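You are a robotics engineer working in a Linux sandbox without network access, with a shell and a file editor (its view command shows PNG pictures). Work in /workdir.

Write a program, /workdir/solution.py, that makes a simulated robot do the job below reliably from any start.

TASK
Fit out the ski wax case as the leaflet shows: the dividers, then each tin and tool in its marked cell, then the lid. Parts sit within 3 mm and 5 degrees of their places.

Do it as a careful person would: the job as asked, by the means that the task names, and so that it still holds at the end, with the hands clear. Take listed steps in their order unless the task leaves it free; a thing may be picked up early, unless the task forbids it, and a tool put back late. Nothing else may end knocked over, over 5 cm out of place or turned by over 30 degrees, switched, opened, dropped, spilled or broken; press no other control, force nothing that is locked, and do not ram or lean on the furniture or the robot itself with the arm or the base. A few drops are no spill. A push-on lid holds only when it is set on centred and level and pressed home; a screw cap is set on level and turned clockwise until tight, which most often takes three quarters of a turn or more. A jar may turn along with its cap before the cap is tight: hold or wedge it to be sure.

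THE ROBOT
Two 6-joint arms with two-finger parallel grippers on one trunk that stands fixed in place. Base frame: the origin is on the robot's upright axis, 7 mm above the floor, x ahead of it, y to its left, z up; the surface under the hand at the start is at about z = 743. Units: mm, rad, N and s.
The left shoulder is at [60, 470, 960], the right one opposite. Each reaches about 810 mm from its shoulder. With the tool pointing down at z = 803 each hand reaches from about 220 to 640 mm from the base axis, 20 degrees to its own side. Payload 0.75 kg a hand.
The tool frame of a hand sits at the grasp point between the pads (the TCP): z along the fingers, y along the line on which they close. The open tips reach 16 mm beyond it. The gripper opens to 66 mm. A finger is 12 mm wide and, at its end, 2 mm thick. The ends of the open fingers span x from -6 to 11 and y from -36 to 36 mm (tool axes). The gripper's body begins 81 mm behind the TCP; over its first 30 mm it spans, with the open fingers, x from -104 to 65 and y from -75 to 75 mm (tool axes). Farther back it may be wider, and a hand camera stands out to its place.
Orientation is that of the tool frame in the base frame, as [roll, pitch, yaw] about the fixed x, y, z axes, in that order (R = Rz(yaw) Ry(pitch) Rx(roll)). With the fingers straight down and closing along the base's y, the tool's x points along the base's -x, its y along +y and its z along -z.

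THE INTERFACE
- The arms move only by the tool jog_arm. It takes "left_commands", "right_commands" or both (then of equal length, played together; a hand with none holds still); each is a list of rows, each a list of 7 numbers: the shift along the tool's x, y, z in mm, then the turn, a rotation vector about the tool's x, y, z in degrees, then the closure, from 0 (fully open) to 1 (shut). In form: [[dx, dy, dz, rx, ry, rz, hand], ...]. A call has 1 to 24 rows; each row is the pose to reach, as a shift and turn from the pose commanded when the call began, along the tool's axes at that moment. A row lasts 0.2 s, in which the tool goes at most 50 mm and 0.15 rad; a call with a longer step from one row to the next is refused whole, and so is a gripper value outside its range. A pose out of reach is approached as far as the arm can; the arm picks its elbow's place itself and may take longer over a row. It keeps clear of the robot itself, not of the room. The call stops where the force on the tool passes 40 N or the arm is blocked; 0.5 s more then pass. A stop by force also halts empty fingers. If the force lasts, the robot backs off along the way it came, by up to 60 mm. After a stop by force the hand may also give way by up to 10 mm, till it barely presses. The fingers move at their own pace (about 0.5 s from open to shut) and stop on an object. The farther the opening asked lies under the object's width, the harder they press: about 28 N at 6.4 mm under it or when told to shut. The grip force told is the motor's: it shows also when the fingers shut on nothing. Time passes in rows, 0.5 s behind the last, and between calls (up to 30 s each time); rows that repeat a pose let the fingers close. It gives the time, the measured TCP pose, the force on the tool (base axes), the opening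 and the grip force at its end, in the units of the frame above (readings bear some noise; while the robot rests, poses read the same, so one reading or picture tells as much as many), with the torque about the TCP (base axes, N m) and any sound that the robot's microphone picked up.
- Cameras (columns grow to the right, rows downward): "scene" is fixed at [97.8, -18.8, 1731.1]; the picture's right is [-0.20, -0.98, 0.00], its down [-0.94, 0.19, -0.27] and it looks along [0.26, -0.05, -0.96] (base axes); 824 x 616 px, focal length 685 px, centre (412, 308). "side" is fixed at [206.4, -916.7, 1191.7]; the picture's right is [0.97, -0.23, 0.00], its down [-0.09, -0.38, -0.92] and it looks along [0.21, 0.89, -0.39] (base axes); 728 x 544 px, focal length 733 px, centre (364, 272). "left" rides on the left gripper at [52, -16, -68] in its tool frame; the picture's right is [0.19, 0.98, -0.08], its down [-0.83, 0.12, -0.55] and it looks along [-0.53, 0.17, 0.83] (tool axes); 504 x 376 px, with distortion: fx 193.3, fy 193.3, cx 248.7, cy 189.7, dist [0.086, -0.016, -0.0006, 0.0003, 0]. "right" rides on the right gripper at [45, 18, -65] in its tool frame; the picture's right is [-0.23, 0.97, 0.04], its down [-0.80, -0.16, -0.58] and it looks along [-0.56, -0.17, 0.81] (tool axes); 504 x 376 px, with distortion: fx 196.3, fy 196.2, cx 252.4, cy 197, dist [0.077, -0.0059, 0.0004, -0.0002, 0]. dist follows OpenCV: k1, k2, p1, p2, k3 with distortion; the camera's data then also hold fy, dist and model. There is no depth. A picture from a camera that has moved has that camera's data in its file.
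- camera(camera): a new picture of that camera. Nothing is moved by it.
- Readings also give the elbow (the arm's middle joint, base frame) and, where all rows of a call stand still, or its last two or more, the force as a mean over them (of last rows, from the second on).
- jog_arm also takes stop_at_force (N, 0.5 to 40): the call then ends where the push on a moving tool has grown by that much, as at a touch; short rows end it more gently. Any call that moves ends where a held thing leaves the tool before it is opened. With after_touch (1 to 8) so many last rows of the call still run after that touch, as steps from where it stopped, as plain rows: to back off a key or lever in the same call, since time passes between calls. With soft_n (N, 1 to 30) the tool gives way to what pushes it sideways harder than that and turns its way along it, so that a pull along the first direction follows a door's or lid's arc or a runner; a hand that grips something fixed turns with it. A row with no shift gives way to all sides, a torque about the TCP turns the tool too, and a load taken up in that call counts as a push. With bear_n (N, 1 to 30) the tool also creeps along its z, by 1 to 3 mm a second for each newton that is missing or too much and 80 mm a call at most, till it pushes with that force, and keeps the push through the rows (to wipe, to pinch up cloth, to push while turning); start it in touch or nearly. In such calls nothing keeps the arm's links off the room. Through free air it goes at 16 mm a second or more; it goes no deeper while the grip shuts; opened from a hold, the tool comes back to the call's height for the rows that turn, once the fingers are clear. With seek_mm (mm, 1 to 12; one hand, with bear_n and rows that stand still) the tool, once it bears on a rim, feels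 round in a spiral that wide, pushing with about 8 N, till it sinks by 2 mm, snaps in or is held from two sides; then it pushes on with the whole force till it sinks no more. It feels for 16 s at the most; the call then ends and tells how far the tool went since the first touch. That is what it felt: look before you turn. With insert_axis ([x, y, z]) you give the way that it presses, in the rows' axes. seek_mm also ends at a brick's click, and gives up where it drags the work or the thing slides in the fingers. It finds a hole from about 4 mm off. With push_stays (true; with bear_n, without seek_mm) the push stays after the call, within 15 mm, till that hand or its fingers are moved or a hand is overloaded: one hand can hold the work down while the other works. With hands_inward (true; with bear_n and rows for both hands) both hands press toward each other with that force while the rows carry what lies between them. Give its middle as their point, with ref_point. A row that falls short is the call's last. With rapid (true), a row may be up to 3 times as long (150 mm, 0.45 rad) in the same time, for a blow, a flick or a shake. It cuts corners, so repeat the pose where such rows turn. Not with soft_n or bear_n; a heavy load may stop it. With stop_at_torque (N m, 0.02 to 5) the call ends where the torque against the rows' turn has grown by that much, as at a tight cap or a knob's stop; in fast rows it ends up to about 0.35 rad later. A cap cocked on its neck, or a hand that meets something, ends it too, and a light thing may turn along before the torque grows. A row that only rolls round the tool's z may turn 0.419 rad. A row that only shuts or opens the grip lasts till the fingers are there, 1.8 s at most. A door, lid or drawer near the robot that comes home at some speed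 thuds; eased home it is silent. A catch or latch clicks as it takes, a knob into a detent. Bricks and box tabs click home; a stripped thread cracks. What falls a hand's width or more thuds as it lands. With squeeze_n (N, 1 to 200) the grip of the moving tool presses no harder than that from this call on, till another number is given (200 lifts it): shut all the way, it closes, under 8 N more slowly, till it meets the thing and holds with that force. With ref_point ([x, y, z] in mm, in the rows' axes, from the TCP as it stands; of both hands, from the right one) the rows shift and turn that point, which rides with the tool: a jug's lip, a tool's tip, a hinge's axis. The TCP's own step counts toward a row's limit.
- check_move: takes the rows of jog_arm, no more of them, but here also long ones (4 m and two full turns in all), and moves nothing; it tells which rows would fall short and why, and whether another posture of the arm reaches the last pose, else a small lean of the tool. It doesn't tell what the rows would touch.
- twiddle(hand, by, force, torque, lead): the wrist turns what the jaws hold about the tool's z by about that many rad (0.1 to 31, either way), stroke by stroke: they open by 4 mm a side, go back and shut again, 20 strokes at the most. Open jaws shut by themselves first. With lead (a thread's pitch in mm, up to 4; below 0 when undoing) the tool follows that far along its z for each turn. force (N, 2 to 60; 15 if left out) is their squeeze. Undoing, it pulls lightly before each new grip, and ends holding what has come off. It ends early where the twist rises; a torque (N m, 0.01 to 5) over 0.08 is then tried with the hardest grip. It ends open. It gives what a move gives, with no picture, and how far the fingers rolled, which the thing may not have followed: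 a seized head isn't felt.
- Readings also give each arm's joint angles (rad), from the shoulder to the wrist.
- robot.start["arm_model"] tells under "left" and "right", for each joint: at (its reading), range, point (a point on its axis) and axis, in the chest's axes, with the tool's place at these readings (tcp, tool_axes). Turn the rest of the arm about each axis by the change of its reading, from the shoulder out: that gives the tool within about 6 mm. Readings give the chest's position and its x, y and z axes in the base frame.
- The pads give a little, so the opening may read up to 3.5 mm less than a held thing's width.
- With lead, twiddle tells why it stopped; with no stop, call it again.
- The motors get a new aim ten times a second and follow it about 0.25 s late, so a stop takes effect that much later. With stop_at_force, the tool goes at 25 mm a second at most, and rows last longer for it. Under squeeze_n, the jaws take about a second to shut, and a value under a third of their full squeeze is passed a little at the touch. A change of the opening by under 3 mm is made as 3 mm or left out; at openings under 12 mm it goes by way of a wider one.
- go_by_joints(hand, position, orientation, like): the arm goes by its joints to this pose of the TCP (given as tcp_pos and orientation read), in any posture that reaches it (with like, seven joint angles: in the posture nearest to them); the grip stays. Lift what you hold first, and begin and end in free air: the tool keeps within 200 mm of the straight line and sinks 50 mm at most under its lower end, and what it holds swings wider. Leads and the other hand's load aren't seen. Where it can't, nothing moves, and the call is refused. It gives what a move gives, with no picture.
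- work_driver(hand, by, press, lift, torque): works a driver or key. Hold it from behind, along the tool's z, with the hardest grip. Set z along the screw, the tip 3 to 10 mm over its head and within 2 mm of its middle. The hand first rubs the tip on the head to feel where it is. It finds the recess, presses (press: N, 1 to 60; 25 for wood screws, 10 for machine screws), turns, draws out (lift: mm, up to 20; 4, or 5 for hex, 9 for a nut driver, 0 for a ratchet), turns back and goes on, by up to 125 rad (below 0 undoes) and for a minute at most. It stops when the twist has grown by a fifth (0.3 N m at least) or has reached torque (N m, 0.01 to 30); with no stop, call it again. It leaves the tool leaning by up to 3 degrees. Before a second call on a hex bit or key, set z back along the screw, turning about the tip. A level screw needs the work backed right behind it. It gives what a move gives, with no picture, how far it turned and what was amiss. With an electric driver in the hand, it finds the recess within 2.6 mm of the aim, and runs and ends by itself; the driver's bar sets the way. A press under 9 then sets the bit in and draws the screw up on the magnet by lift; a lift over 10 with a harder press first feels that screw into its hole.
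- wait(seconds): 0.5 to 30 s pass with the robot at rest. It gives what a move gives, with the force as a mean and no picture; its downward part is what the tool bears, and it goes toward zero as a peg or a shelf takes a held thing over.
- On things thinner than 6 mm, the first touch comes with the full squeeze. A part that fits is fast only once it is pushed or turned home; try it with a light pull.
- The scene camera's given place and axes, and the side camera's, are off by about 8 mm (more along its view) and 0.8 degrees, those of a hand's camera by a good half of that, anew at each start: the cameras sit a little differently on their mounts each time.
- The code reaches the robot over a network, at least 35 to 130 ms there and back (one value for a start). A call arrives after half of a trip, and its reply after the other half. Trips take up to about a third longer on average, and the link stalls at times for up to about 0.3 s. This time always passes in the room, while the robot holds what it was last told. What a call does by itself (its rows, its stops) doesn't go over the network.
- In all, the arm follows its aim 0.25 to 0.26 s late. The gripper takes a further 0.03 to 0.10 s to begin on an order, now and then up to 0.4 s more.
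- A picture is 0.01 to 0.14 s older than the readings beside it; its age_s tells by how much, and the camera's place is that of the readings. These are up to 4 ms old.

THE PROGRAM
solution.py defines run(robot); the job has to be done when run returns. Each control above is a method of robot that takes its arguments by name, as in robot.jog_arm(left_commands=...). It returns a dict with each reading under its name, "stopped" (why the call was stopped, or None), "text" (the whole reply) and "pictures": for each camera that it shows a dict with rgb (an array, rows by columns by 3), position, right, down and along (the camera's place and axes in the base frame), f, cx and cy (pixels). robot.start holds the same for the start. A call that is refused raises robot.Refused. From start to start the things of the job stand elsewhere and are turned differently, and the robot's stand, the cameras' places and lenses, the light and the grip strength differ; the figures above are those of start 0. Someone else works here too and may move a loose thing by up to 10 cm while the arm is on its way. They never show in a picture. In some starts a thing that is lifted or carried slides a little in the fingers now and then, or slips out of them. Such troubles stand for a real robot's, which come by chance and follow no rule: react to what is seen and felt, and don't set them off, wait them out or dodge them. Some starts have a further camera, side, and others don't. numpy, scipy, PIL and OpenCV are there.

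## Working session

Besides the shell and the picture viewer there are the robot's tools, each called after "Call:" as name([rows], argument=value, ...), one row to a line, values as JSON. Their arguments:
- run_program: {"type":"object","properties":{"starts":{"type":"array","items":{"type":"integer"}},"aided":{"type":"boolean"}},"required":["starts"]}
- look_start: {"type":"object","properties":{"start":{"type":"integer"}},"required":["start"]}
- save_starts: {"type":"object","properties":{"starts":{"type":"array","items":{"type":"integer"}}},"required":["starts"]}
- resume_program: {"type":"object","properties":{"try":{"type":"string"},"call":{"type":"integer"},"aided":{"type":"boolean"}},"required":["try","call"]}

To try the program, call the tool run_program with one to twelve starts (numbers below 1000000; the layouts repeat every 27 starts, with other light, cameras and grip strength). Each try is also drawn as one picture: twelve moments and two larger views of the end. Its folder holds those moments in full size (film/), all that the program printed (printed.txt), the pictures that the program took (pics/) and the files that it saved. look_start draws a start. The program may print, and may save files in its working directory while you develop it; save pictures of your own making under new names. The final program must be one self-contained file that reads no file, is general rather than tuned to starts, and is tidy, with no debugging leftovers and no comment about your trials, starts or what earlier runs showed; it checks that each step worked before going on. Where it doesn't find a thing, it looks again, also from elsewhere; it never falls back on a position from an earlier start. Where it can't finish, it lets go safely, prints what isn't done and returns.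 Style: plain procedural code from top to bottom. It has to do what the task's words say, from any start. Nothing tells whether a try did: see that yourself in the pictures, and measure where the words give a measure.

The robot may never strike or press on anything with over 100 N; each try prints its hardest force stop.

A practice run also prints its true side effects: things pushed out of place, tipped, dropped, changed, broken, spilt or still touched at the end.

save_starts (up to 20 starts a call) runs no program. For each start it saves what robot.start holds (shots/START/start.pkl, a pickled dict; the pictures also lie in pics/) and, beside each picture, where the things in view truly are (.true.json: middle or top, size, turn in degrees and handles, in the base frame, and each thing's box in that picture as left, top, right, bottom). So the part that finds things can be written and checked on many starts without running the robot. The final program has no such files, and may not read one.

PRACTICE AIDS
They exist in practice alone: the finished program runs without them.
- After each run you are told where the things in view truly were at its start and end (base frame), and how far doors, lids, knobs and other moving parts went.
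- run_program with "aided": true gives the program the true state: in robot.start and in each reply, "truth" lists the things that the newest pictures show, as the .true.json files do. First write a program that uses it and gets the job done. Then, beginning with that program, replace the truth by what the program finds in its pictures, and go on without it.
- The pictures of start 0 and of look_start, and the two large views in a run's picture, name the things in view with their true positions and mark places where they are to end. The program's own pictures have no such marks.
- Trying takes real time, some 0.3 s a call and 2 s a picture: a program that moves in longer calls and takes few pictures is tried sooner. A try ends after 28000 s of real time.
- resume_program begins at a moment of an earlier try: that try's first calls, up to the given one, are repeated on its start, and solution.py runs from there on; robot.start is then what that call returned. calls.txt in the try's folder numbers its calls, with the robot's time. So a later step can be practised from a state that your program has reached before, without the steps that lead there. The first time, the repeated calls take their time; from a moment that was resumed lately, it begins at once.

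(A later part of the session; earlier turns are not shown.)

```bash
cd /workdir && sed -n 1440,1848p solution.py
```

```text
            shading = spots[seen] @ np.linalg.lstsq(spots[seen], rgb, rcond=None)[0]
            contrasts[end].append((rgb - shading).std(0).max())
    if max(contrasts[-1], default=5) > max(contrasts[1], default=5):
        thing['T'] = thing['T'] @ turn('x', np.pi)


def approach(job, plan):
    """Brings the open fingers round the thing, looking at it on the way. False if it is gone or out of reach."""
    arm, thing, views = plan['arm'], plan['thing'], []
    park(job, other_arm(job, arm))
    job['worker'], thing['T'], arm['opening'] = arm, plan['start'], OPEN
    T = thing['T'] @ plan['grasp']
    for height, back in ((HOVER + 15, 35), (HOVER - 20, 0)):
        travel(job, arm, shift(*back * unit(T[:2, 0]), height) @ T)
        views.append(hand_view(job, arm))
    found = refine(job, views, thing)
    for other in others_than(job, thing)[:-1]:
        if not other['seated'] and depth_outside(other['shape'], apply(inv(other['T']), T[:3, 3])) < 50:
            refine(job, views, other)
    if not found:
        job['close look'] = views[-1:]
    elif norm((thing['T'] - seat(job, thing))[:3, 3]) < 4:
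        check_seat(job, [tied_to_case(job, view, 2) for view in views], thing)
    T = thing['T'] @ plan['grasp']
    too_low = np.clip(ground_under(job, thing['T']) - lowest(thing), 0, 5)
    tightness, opening = finger_room(job, thing, shift(z=too_low) @ T, plan['width'])
    in_reach = tightness < np.inf and joint_room(joints_for(arm, T)) > -.05 and angle_between(T, tool_pose(arm)) < .6
    if not found or not in_reach or thing['seated']:
        return False
    over = apply(thing['T'], thing['shape']['corners'])[:, 2].max() - apply(T, FINGER)[:, 2].min()
    arm['opening'] = opening
    move(job, arm, shift(z=over + 10 + abs(T[2, 1]) * opening / 2) @ T, 6, within=2)
    views.append(hand_view(job, arm))
    found = refine(job, views, thing)
    T = thing['T'] @ plan['grasp']
    if not found or angle_between(T, tool_pose(arm)) > .6:
        return False
    return move(job, arm, T, 4, within=1.5) and norm(tool_pose(arm)[:3, 3] - T[:3, 3]) < 4


def pick(job, plan):
    """Grips the thing and lifts it. False if the hand comes up empty."""
    arm, thing = plan['arm'], plan['thing']
    if approach(job, plan):
        opening = arm['opening']
        set_fingers(job, arm, 0)
        slid = untwist(inv(tool_pose(arm)) @ thing['T'] @ plan['grasp'])
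        if min(plan['width'], 33) - 4 < arm['width'] < plan['width'] + 3:
            arm.update(held=thing, hold=twist(slid * [1, 0, 1, 0, 1, 0]) @ inv(plan['grasp']), misses=0)
            arm['origin'], thing['lifted'] = tool_pose(arm), True
            work_loose(job, arm)
        else:
            set_fingers(job, arm, opening)
    rise(job, arm, HOVER + (plan['start'] @ plan['grasp'])[2, 3])
    return still_held(arm)


def rise(job, arm, z):
    T = tool_pose(arm)
    move(job, arm, shift(z=max(z - T[2, 3], 0)) @ T, 15)


def work_loose(job, arm):
    """Lifts the held thing a little; a divider that sticks in its stands is twisted to and fro."""
    T = tool_pose(arm)
    move(job, arm, shift(z=14) @ T, 5)
    for angle in (.04, .07, .1):
        if tool_pose(arm)[2, 3] < T[2, 3] + 10 and still_held(arm) and arm['held']['kind'] in DIVIDERS:
            poses = [nudged(T, [0, 0, 16, 0, 0, angle * np.sin(k * np.pi / 3)]) for k in range(1, 13)]
            follow(job, arm, joints_for(arm, np.array(poses)))


def still_held(arm):
    if arm['held'] and arm['width'] < (2.5 if arm['held']['kind'] in DIVIDERS else 8):
        arm['held']['slipped'], arm['held'] = True, None
    return arm['held'] is not None


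def track_held(job, arm, views):
    """Measures how the thing lies between the pads, where it may have slid, swung, or been squeezed square."""
    thing, pad = arm['held'], tool_pose(arm) @ PAD
    others, spin = others_than(job, thing), .02 if thing['kind'] in ('flask', 'lid') else .004
    across = arm['hold'][:3, abs(arm['hold'][1, :3]).argmax()]
    skew = np.cross(across, Y) * np.sign(across[1]) * (thing['kind'] in ('cork', 'brush'))
    slack = norm(skew) / 2 * (norm(skew) > .05) + .06 * (thing['kind'] == 'lid')
    sunk = over_case(job, thing['T']) and lowest(thing) < RIM * job['scale'] - 4
    caution = .007 if sunk and thing['kind'] not in DIVIDERS else .0035

    def rated(turning, slide, swing, drop=0):
        guess = dict(thing, T=shift(z=-drop) @ pad @ twist([0, 0, 0, *turning]) @ inv(pad) @ thing['T'])
        spreads = [slide, .35 + 8 * slack, slide, .003 + slack / 3, swing, spin + slack / 3]
        guess['T'] = fit(views, guess, others, spreads, pad[:3, :3])
        return edge_match(views, guess, others) - caution * (slide ** 2 + (30 * swing) ** 2), guess['T']

    shares = (0, .5, 1) if norm(skew) > .05 else (0,)
    options = [rated(share * skew, *spreads) for share in shares for spreads in ((.5, .01), (.4, .07), (3.5, .08))]
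    if max(value for value, _ in options) < .6 and not sunk:
        options += [rated(swing * Y + skew, 4.5, .12, drop)
                    for swing, drop in grid(np.linspace(-.6, .6, 5), [0, 8, 16])]
    value, T = max(options, key=lambda entry: entry[0])
    thing['T'], arm['hold'] = T, inv(tool_pose(arm)) @ T


def watch(job, arm, thing):
    """Views from both hands, by which the case's pose is brought up to date. None if they don't show it near there."""
    (case, others), is_lid = filled_case(job), thing['kind'] == 'lid'
    views = [hand_view(job, one) for one in (arm, other_arm(job, arm)) if not one['parked']]
    if is_lid and (lowest(thing) < RIM * job['scale'] - 4 or len(views) < 2):
        return views
    for spread, view in itertools.product((2, 9), views[is_lid:]):
        T = fit([view], case, others, [spread, spread, view is views[0], 0, 0, spread / 160])
        value, moved = edge_match([view], dict(case, T=T), others), norm((T - case['T'])[:2, 3]) > 2.5
        if value > .4 + .1 * moved + .1 * (view is views[0]):
            if view is views[is_lid] or moved:
                move_case(job, T)
                case['T'] = T
            break
    else:
        return None
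    return views[:1] + [tied_to_case(job, view, 1) for view in views[1:]]


def height_over(thing, goal):
    """How far the thing's highest-standing corner is above its place."""
    return apply(thing['T'] - goal, thing['shape']['corners'])[:, 2].max()


def sink(job, arm, goal, height, sway=0.0, step=2.5):
    """Takes the held thing steadily to a height over the goal, swaying it so that it finds its way."""
    if still_held(arm):
        start = arm['held']['T'][2, 3] - goal[2, 3]
        k = np.arange(24 if sway else min(int(abs(start - height) / step) + 2, 24))
        path = shift(sway * np.sin(.82 * k), sway * np.sin(.55 * k), np.linspace(start, height, len(k) + 1)[1:]) @ goal
        follow(job, arm, joints_for(arm, path @ inv(arm['hold'])))
    return still_held(arm)


def line_up(job, arm, goal, height, within):
    """Comes down to a height over the goal, each time by the same way, until the held thing arrives true."""
    thing = arm['held']
    aim, above = joints_for(arm, shift(z=np.array([height, height + 10])) @ goal @ inv(arm['hold']))
    above += RUN_UP * (height > 10)
    sag, play = friction(aim)
    drag = play * np.sign(aim - above)
    commands = np.array([above + sag - drag, aim + sag + drag])
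    for _ in range(6):
        if joint_room(commands).min() < -.02 or not all(go_by_joints(job, arm, command) for command in commands):
            sink(job, arm, goal, height + 10)
            sink(job, arm, goal, height, step=1)
        miss = untwist(inv(goal) @ thing['T'])
        worst = max(abs(miss[0]), abs(miss[1]) + abs(miss[5]) * thing['shape']['half'][0], abs(miss[2] - height) / 4)
        if worst < within or not still_held(arm):
            break
        commands[1] += np.clip(.4 * (aim - arm['q']), -.003, .003)


def measure(job, arm):
    """Looks how the case stands and how the held thing lies in the hand. False if either is lost."""
    thing = arm['held']
    views = still_held(arm) and watch(job, arm, thing)
    if views and (thing['kind'] in CLOSE_FITS or lowest(thing) > 2 * FLOOR):
        track_held(job, arm, views)
    return bool(views)


def insert(job, arm, cell):
    """Lowers the held thing into its place stage by stage, backing up and swaying it where it catches.

    A lid that has caught is aimed a little toward the side on which it hung."""
    thing, depth = arm['held'], (RIM - FLOOR) * job['scale']
    close_fit, aim, catches, hold = thing['kind'] in CLOSE_FITS, HOVER, 0, arm['hold']
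    down, aside = 1.5 if close_fit else 4, np.zeros(2)
    for _ in range(22):
        if not measure(job, arm):
            break
        goal = job['case']['T'] @ cell
        height = height_over(thing, goal)
        if aim < 0 and height < (7 if aim < -14 else down):
            return True
        if aim > depth:
            hold = arm['hold']
        elif height > max(aim + 4, down):
            catches, lean = catches + 1, thing['T'][:2, 2] * (thing['kind'] == 'lid')
            aside = aside / 2 - .8 * lean / max(norm(lean), .02)
            sink(job, arm, goal, height + 5)
        elif aim > 0 and height < depth - 5:
            catches = 0
        swung = angle_between(hold, arm['hold']) > .4
        if catches > 5 or swung or not still_held(arm) or joint_room(joints_for(arm, goal @ inv(arm['hold']))) < -.05:
            break
        if aim == HOVER:
            aim = depth + 11
        elif height > depth - 5:
            aim, goal = min(height, depth) - 7, shift(*aside) @ goal
            if height_over(thing, goal) > depth and (close_fit or catches):
                line_up(job, arm, goal, depth + 2, .45)
                dip(job, arm, 4)
        elif close_fit and height > 11:
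            aim = height - 9
        else:
            aim = (-3 if close_fit else -.5) - min(7 * catches, 14) * (aim < 0)
        sink(job, arm, goal, aim, catches / 2.5, .6 if close_fit else 1.5)
    return False


def centre_in_cell(job, arm, cell):
    """Unless the held thing stands in the middle of its cell, lifts it a little and brings it there."""
    goal = job['case']['T'] @ cell
    off = (arm['held']['T'] - goal)[:3, 3]
    if arm['held']['kind'] not in CLOSE_FITS and norm(off[:2]) > .8:
        line_up(job, arm, goal, max(off[2], 0) + .7, .5)


def let_go(job, arm, opening):
    """Takes the push off the arm, opens the fingers and lifts them clear."""
    arm['held'], (sag, play) = None, friction(arm['q'])
    if (abs(arm['command'] - arm['q'] - sag) > play + .004).any():
        send(job, arm, [arm['q'] + sag])
    set_fingers(job, arm, max(opening, arm['width'] + 5))
    T = tool_pose(arm)
    move(job, arm, shift(z=25) @ T, 5)
    move(job, arm, shift(z=HOVER) @ T, 20)
    set_fingers(job, arm, OPEN)


def check_seat(job, views, thing):
    """Marks the thing as seated if the views show it down in its place, and near enough to the middle of it."""
    others, place = others_than(job, thing), nearest_twin(thing, seat(job, thing), thing['T'])
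    play = dict(long=.5, short=.5, lid=3).get(thing['kind'], 1.2)
    home = dict(thing, T=fit(views, dict(thing, T=place), others, [play, play, .4, .004, .004, play / 80]))
    loose = dict(thing, T=fit(views, thing, others, [3, 3, 4, .06, .06, .03]))
    values = [edge_match(views, guess, others) for guess in (home, loose)]
    off = untwist(inv(place) @ loose['T']) * [1, 1, 1, .3 if thing['kind'] in DIVIDERS else 1, 1, 1]
    down = values[0] > values[1] - .1 or norm(off[:3]) < 2.8 and norm(off[3:5]) < 4 * DEG
    centred = norm((home['T'] - place)[:2, 3]) < 1.9 + .15 * thing['setbacks'] or thing['kind'] in CLOSE_FITS
    shows = colour_match(views, home, others)[0] > .6 and values[0] > .4 and notch_evidence(job, views, home) >= 0
    thing['seated'] = shows and down and centred
    thing['T'] = (home if thing['seated'] else loose)['T']


def put_in(job, plan):
    """Takes the held thing to its seat and lets it go there; if it won't go in, lifts it clear again."""
    arm, thing, cell = plan['arm'], plan['thing'], inv(job['case']['T']) @ plan['goal']
    over = shift(z=HOVER - 20 * (thing['kind'] in DIVIDERS)) @ plan['goal'] @ inv(arm['hold'])
    travel(job, arm, over)
    if not still_held(arm):
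        return
    stand_by(job, arm, plan['goal'])
    if insert(job, arm, cell):
        centre_in_cell(job, arm, cell)
        let_go(job, arm, plan['release'])
        views = watch(job, arm, thing)
        if views:
            check_seat(job, views, thing)
    elif still_held(arm):
        arm['misses'] += 1
        sink(job, arm, level(thing['T'], thing['T'][2, 3]), 25)
        rise(job, arm, over[2, 3])


def put_down(job, plan):
    """Sets the held thing down on a free spot, unless that is out of reach as the thing now lies in the hand."""
    arm = plan['arm']
    for _ in range(2):
        travel(job, arm, shift(z=HOVER) @ plan['goal'] @ inv(arm['hold']))
        if not still_held(arm):
            return
        track_held(job, arm, [hand_view(job, arm)])
        T = plan['goal'] @ inv(arm['hold'])
        if joint_room(joints_for(arm, T)) < -.1 or finger_room(job, plan['thing'], T, arm['width'], [1])[0] == np.inf:
            return
    sink(job, arm, plan['goal'], 8, step=10)
    sink(job, arm, plan['goal'], -3)
    let_go(job, arm, plan['release'])
    job['close look'] = [hand_view(job, arm)]
    refine(job, job['close look'], plan['thing'])


def put_back(job, arm):
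    """Lets the held thing go where the hand took it."""
    travel(job, arm, shift(z=HOVER) @ arm['origin'])
    move(job, arm, arm['origin'], 2)
    let_go(job, arm, 0)


def hand_over(job, plan):
    """Passes a thing that was picked up fallen to the other hand, which takes it by its top; else puts it back."""
    giver, taker, thing = plan['arm'], other_arm(job, plan['arm']), plan['thing']
    handover = plan_handover(job, giver)
    if handover:
        meeting, grasp, width = handover
        travel(job, giver, meeting @ inv(giver['hold']))
        travel(job, taker, meeting @ grasp @ shift(z=-100))
        for back, spread in ((55, 5), (25, 2.5)):
            move(job, taker, thing['T'] @ grasp @ shift(z=-back), 8, within=2)
            view = hand_view(job, taker)
            for factor in (1, .4):
                thing['T'] = fit([view], thing, [], np.repeat([1, .012], 3) * spread * factor)
            giver['hold'], taker['opening'] = inv(tool_pose(giver)) @ thing['T'], min(width + 14, OPEN)
        if still_held(giver) and move(job, taker, thing['T'] @ grasp, 4, within=1):
            set_fingers(job, taker, 0)
        if max(width - 4, 2.5) < taker['width'] < width + 3:
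            origin = level(plan['start'], thing['shape']['half'][2]) @ grasp
            taker.update(held=thing, hold=inv(grasp), misses=0, origin=origin)
            giver['held'], job['worker'] = None, taker
        idle = other_arm(job, job['worker'])
        set_fingers(job, idle, idle['width'] + 14)
        move(job, idle, tool_pose(idle) @ shift(z=-100), 8)
        set_fingers(job, idle, OPEN)
        park(job, idle)
    if still_held(giver):
        put_back(job, giver)
    elif still_held(taker):
        track_held(job, taker, [hand_view(job, taker)])


# ---------------------------------------------------------------- the job

def choose_carry(job, view, things):
    """The next carry: straight to a seat if that is easy, else by way of a free spot.

    Failing that, a fallen thing goes to the other hand (no goal), or something that is in the way is set aside."""
    plans, arm = [], job['worker']
    if arm['held'] and arm['misses'] > 1:
        return plan_carry(job, arm['held'], free_stops(job, view, arm['held']))
    for thing in things:
        plans.append(plan_carry(job, thing, [seat(job, thing)]))
        if plans[-1] and plans[-1]['cost'] < 6:
            return plans[-1]
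    plans += [plan_carry(job, thing, [seat(job, thing)], free_stops(job, view, thing)) for thing in things]
    if any(plans):
        return min(filter(None, plans), key=lambda plan: plan['cost'])
    if arm['held']:
        return plan_carry(job, arm['held'], free_stops(job, view, arm['held']))
    for thing in things:
        plan = thing['T'][2, 2] < .7 and plan_carry(job, thing, [thing['T']])
        if plan:
            return dict(plan, goal=None)
    pairs = [(thing, other) for thing in things for other in others_than(job, thing)[:-1] if not other['seated']]
    for thing, other in sorted(pairs, key=lambda pair: norm((pair[0]['T'] - pair[1]['T'])[:3, 3])):
        if norm((thing['T'] - other['T'])[:3, 3]) < 170:
            stops = [T for T in free_stops(job, view, other) if norm((thing['T'] - T)[:3, 3]) > 170]
            plan = plan_carry(job, other, stops)
            if plan:
                return plan
    return None


def fit_out(job):
    """Carries one thing after another until all are seated, or the next one can't be."""
    while not all(thing['seated'] for thing in job['parts']):
        view, held = look_over(job), job['worker']['held']
        step = min(thing['step'] for thing in job['parts'] if not thing['seated'])
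        due = [held] if held else [thing for thing in job['parts'] if thing['step'] == step and not thing['seated']]
        due = sorted((thing for thing in due if thing['setbacks'] < 20), key=lambda thing: thing['setbacks'] // 3)
        if not due:
            return
        if not held:
            look_closer(job, view, max(due, key=lambda thing: thing['match']))
            for thing in due:
                handled_tin = thing['kind'] == 'tin' and thing['lifted']
                if thing['T'] is not None and (thing['T'][2, 2] < .7 or handled_tin and not over_case(job, thing['T'])):
                    inspect(job, thing)
        plan = choose_carry(job, view, [thing for thing in due if thing['T'] is not None])
        if plan and (held or pick(job, plan)):
            deliver = hand_over if plan['goal'] is None else put_in if over_case(job, plan['goal']) else put_down
            deliver(job, plan)
        elif held:
            put_back(job, job['worker'])
        for thing in due:
            if not plan or plan['thing'] is thing or plan['thing']['step'] != step:
                thing['setbacks'] += 1 if plan else 3


def finish(job):
    """Sets down what is still in a hand, and takes both hands clear."""
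    arm = job['worker']
    plan = still_held(arm) and plan_carry(job, arm['held'], free_stops(job, scene_view(job), arm['held']))
    if plan:
        put_down(job, plan)
    if still_held(arm):
        put_back(job, arm)
    park_both(job)


def new_job(robot):
    start = robot.start
    arms = [make_arm(start, 'left', 1), make_arm(start, 'right', -1)]
    parts = [dict(zip(('step', 'name', 'kind', 'colour', 'cell'), part),
                  T=None, match=0, seated=False, lifted=False, slipped=False, setbacks=0) for part in PARTS]
    job = dict(robot=robot, arms=arms, worker=arms[0], parts=parts, **{kind: dict(kind=kind) for kind in FIXTURES},
               case=dict(name='case', kind='case', colour='walnut', seated=False))
    set_scale(job, .96)
    take_readings(job, start)
    return job


def run(robot):
    job = new_job(robot)
    for arm in job['arms']:
        arm['command'] = arm['q']
        arm['parked'] = go_by_joints(job, arm, parked_joints(arm))
    if any(calibrate(job) for _ in range(3)):
        fit_out(job)
        finish(job)
    else:
        print('The case was not found.')
    missing = [thing['name'] for thing in job['parts'] if not thing['seated']]
    print('Not in place: ' + ', '.join(missing) + '.' if missing else 'The case is fitted out and closed.')
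```

```bash
cd /workdir && cat > /tmp/e2.py <<'E'
import cv2, numpy as np
def L(s,n,crop=None):
    im=cv2.imread(f'runs/038_start{s}/pics/{n}.png')
    if crop: im=im[crop[1]:crop[3],crop[0]:crop[2]]
    im=cv2.resize(im,(480,360),interpolation=cv2.INTER_CUBIC)
    cv2.putText(im,f'{s} {n}',(5,18),0,0.55,(0,0,255),2)
    return im
r1=np.hstack([L(1014,'516_scene',(245,105,365,195)),L(1014,'534_scene',(245,105,365,195)),L(1014,'536_left'),L(1014,'547_left')])
r2=np.hstack([L(1020,'539_scene',(100,400,340,580)),L(1020,'554_scene',(100,400,340,580)),L(1020,'556_left'),L(1020,'567_left')])
r3=np.hstack([L(1018,'062_scene',(190,220,390,370)),L(1018,'075_scene',(190,220,390,370)),L(1018,'065_left'),L(1018,'083_left')])
cv2.imwrite('v/empty038b.png',np.vstack([r1,r2,r3]))
E
python /tmp/e2.py
```

```text
(no output)
```

View /workdir/v/empty038b.png

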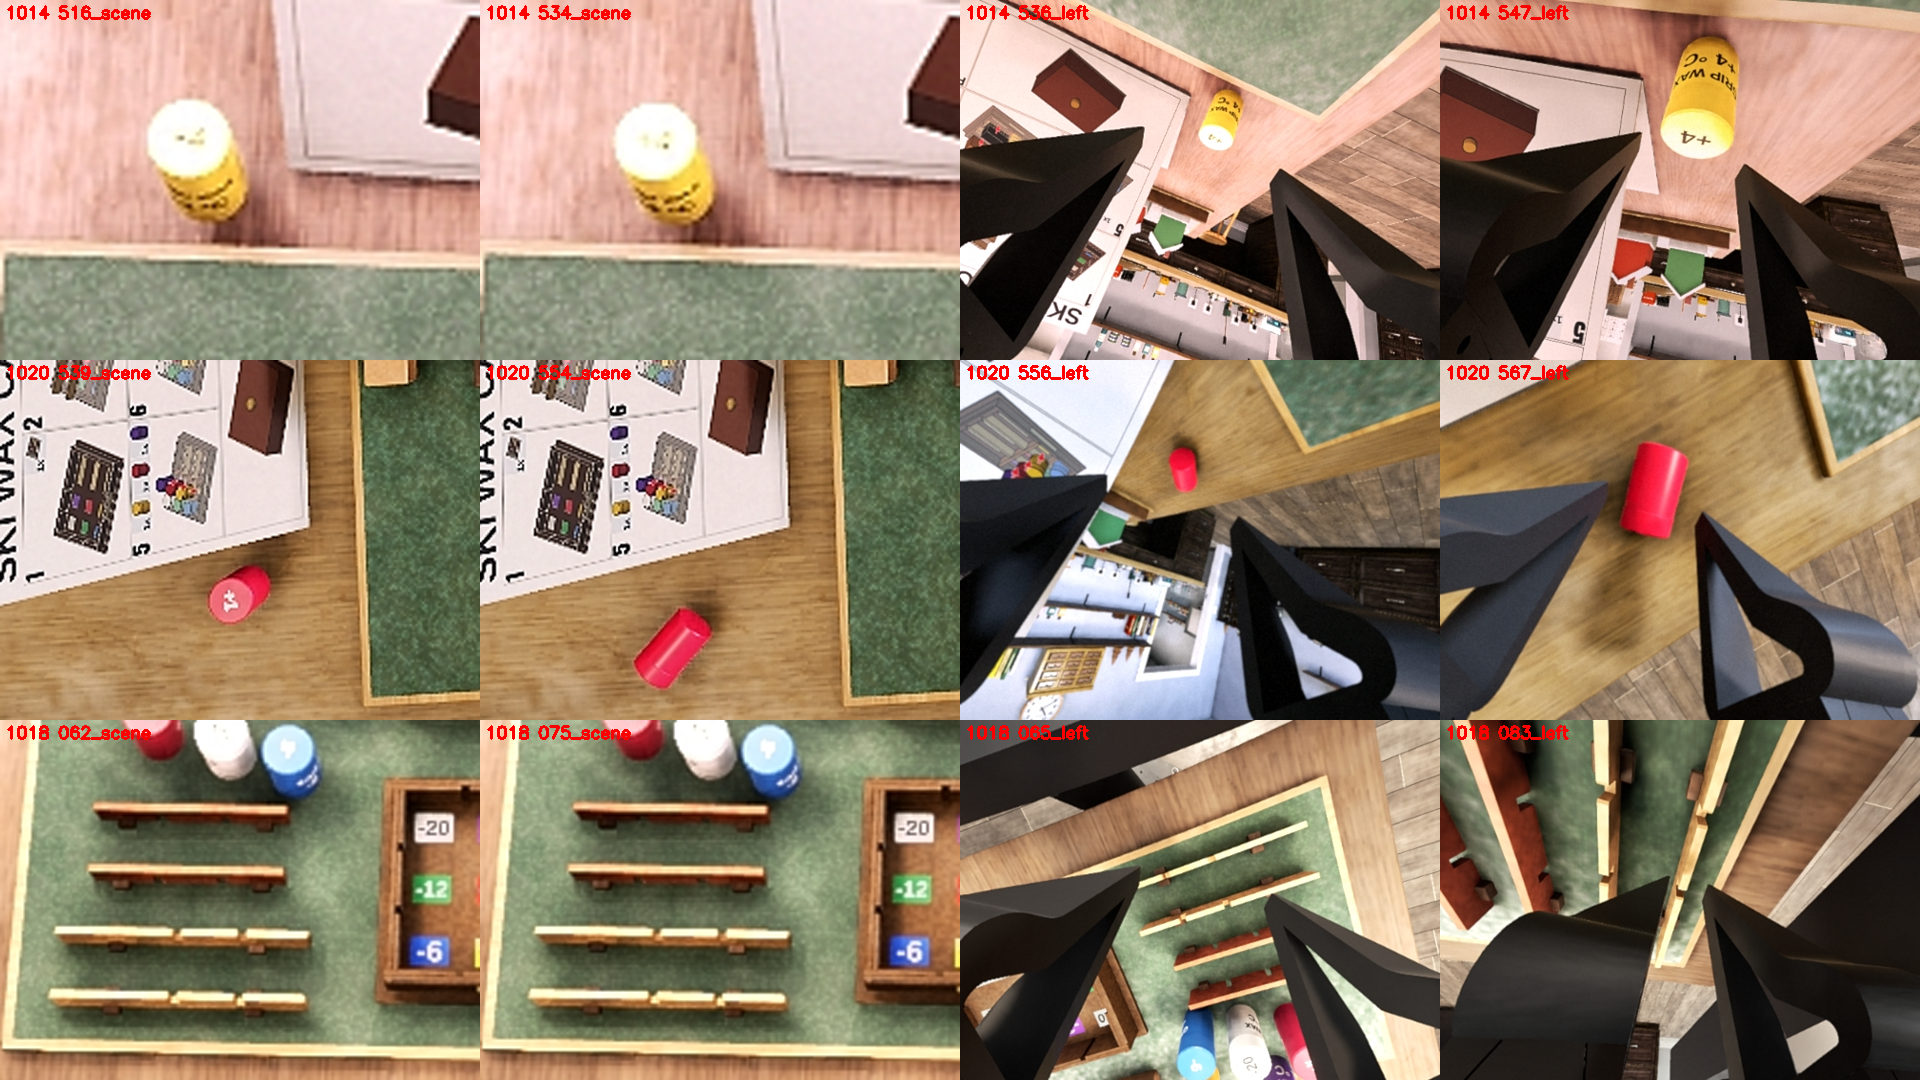

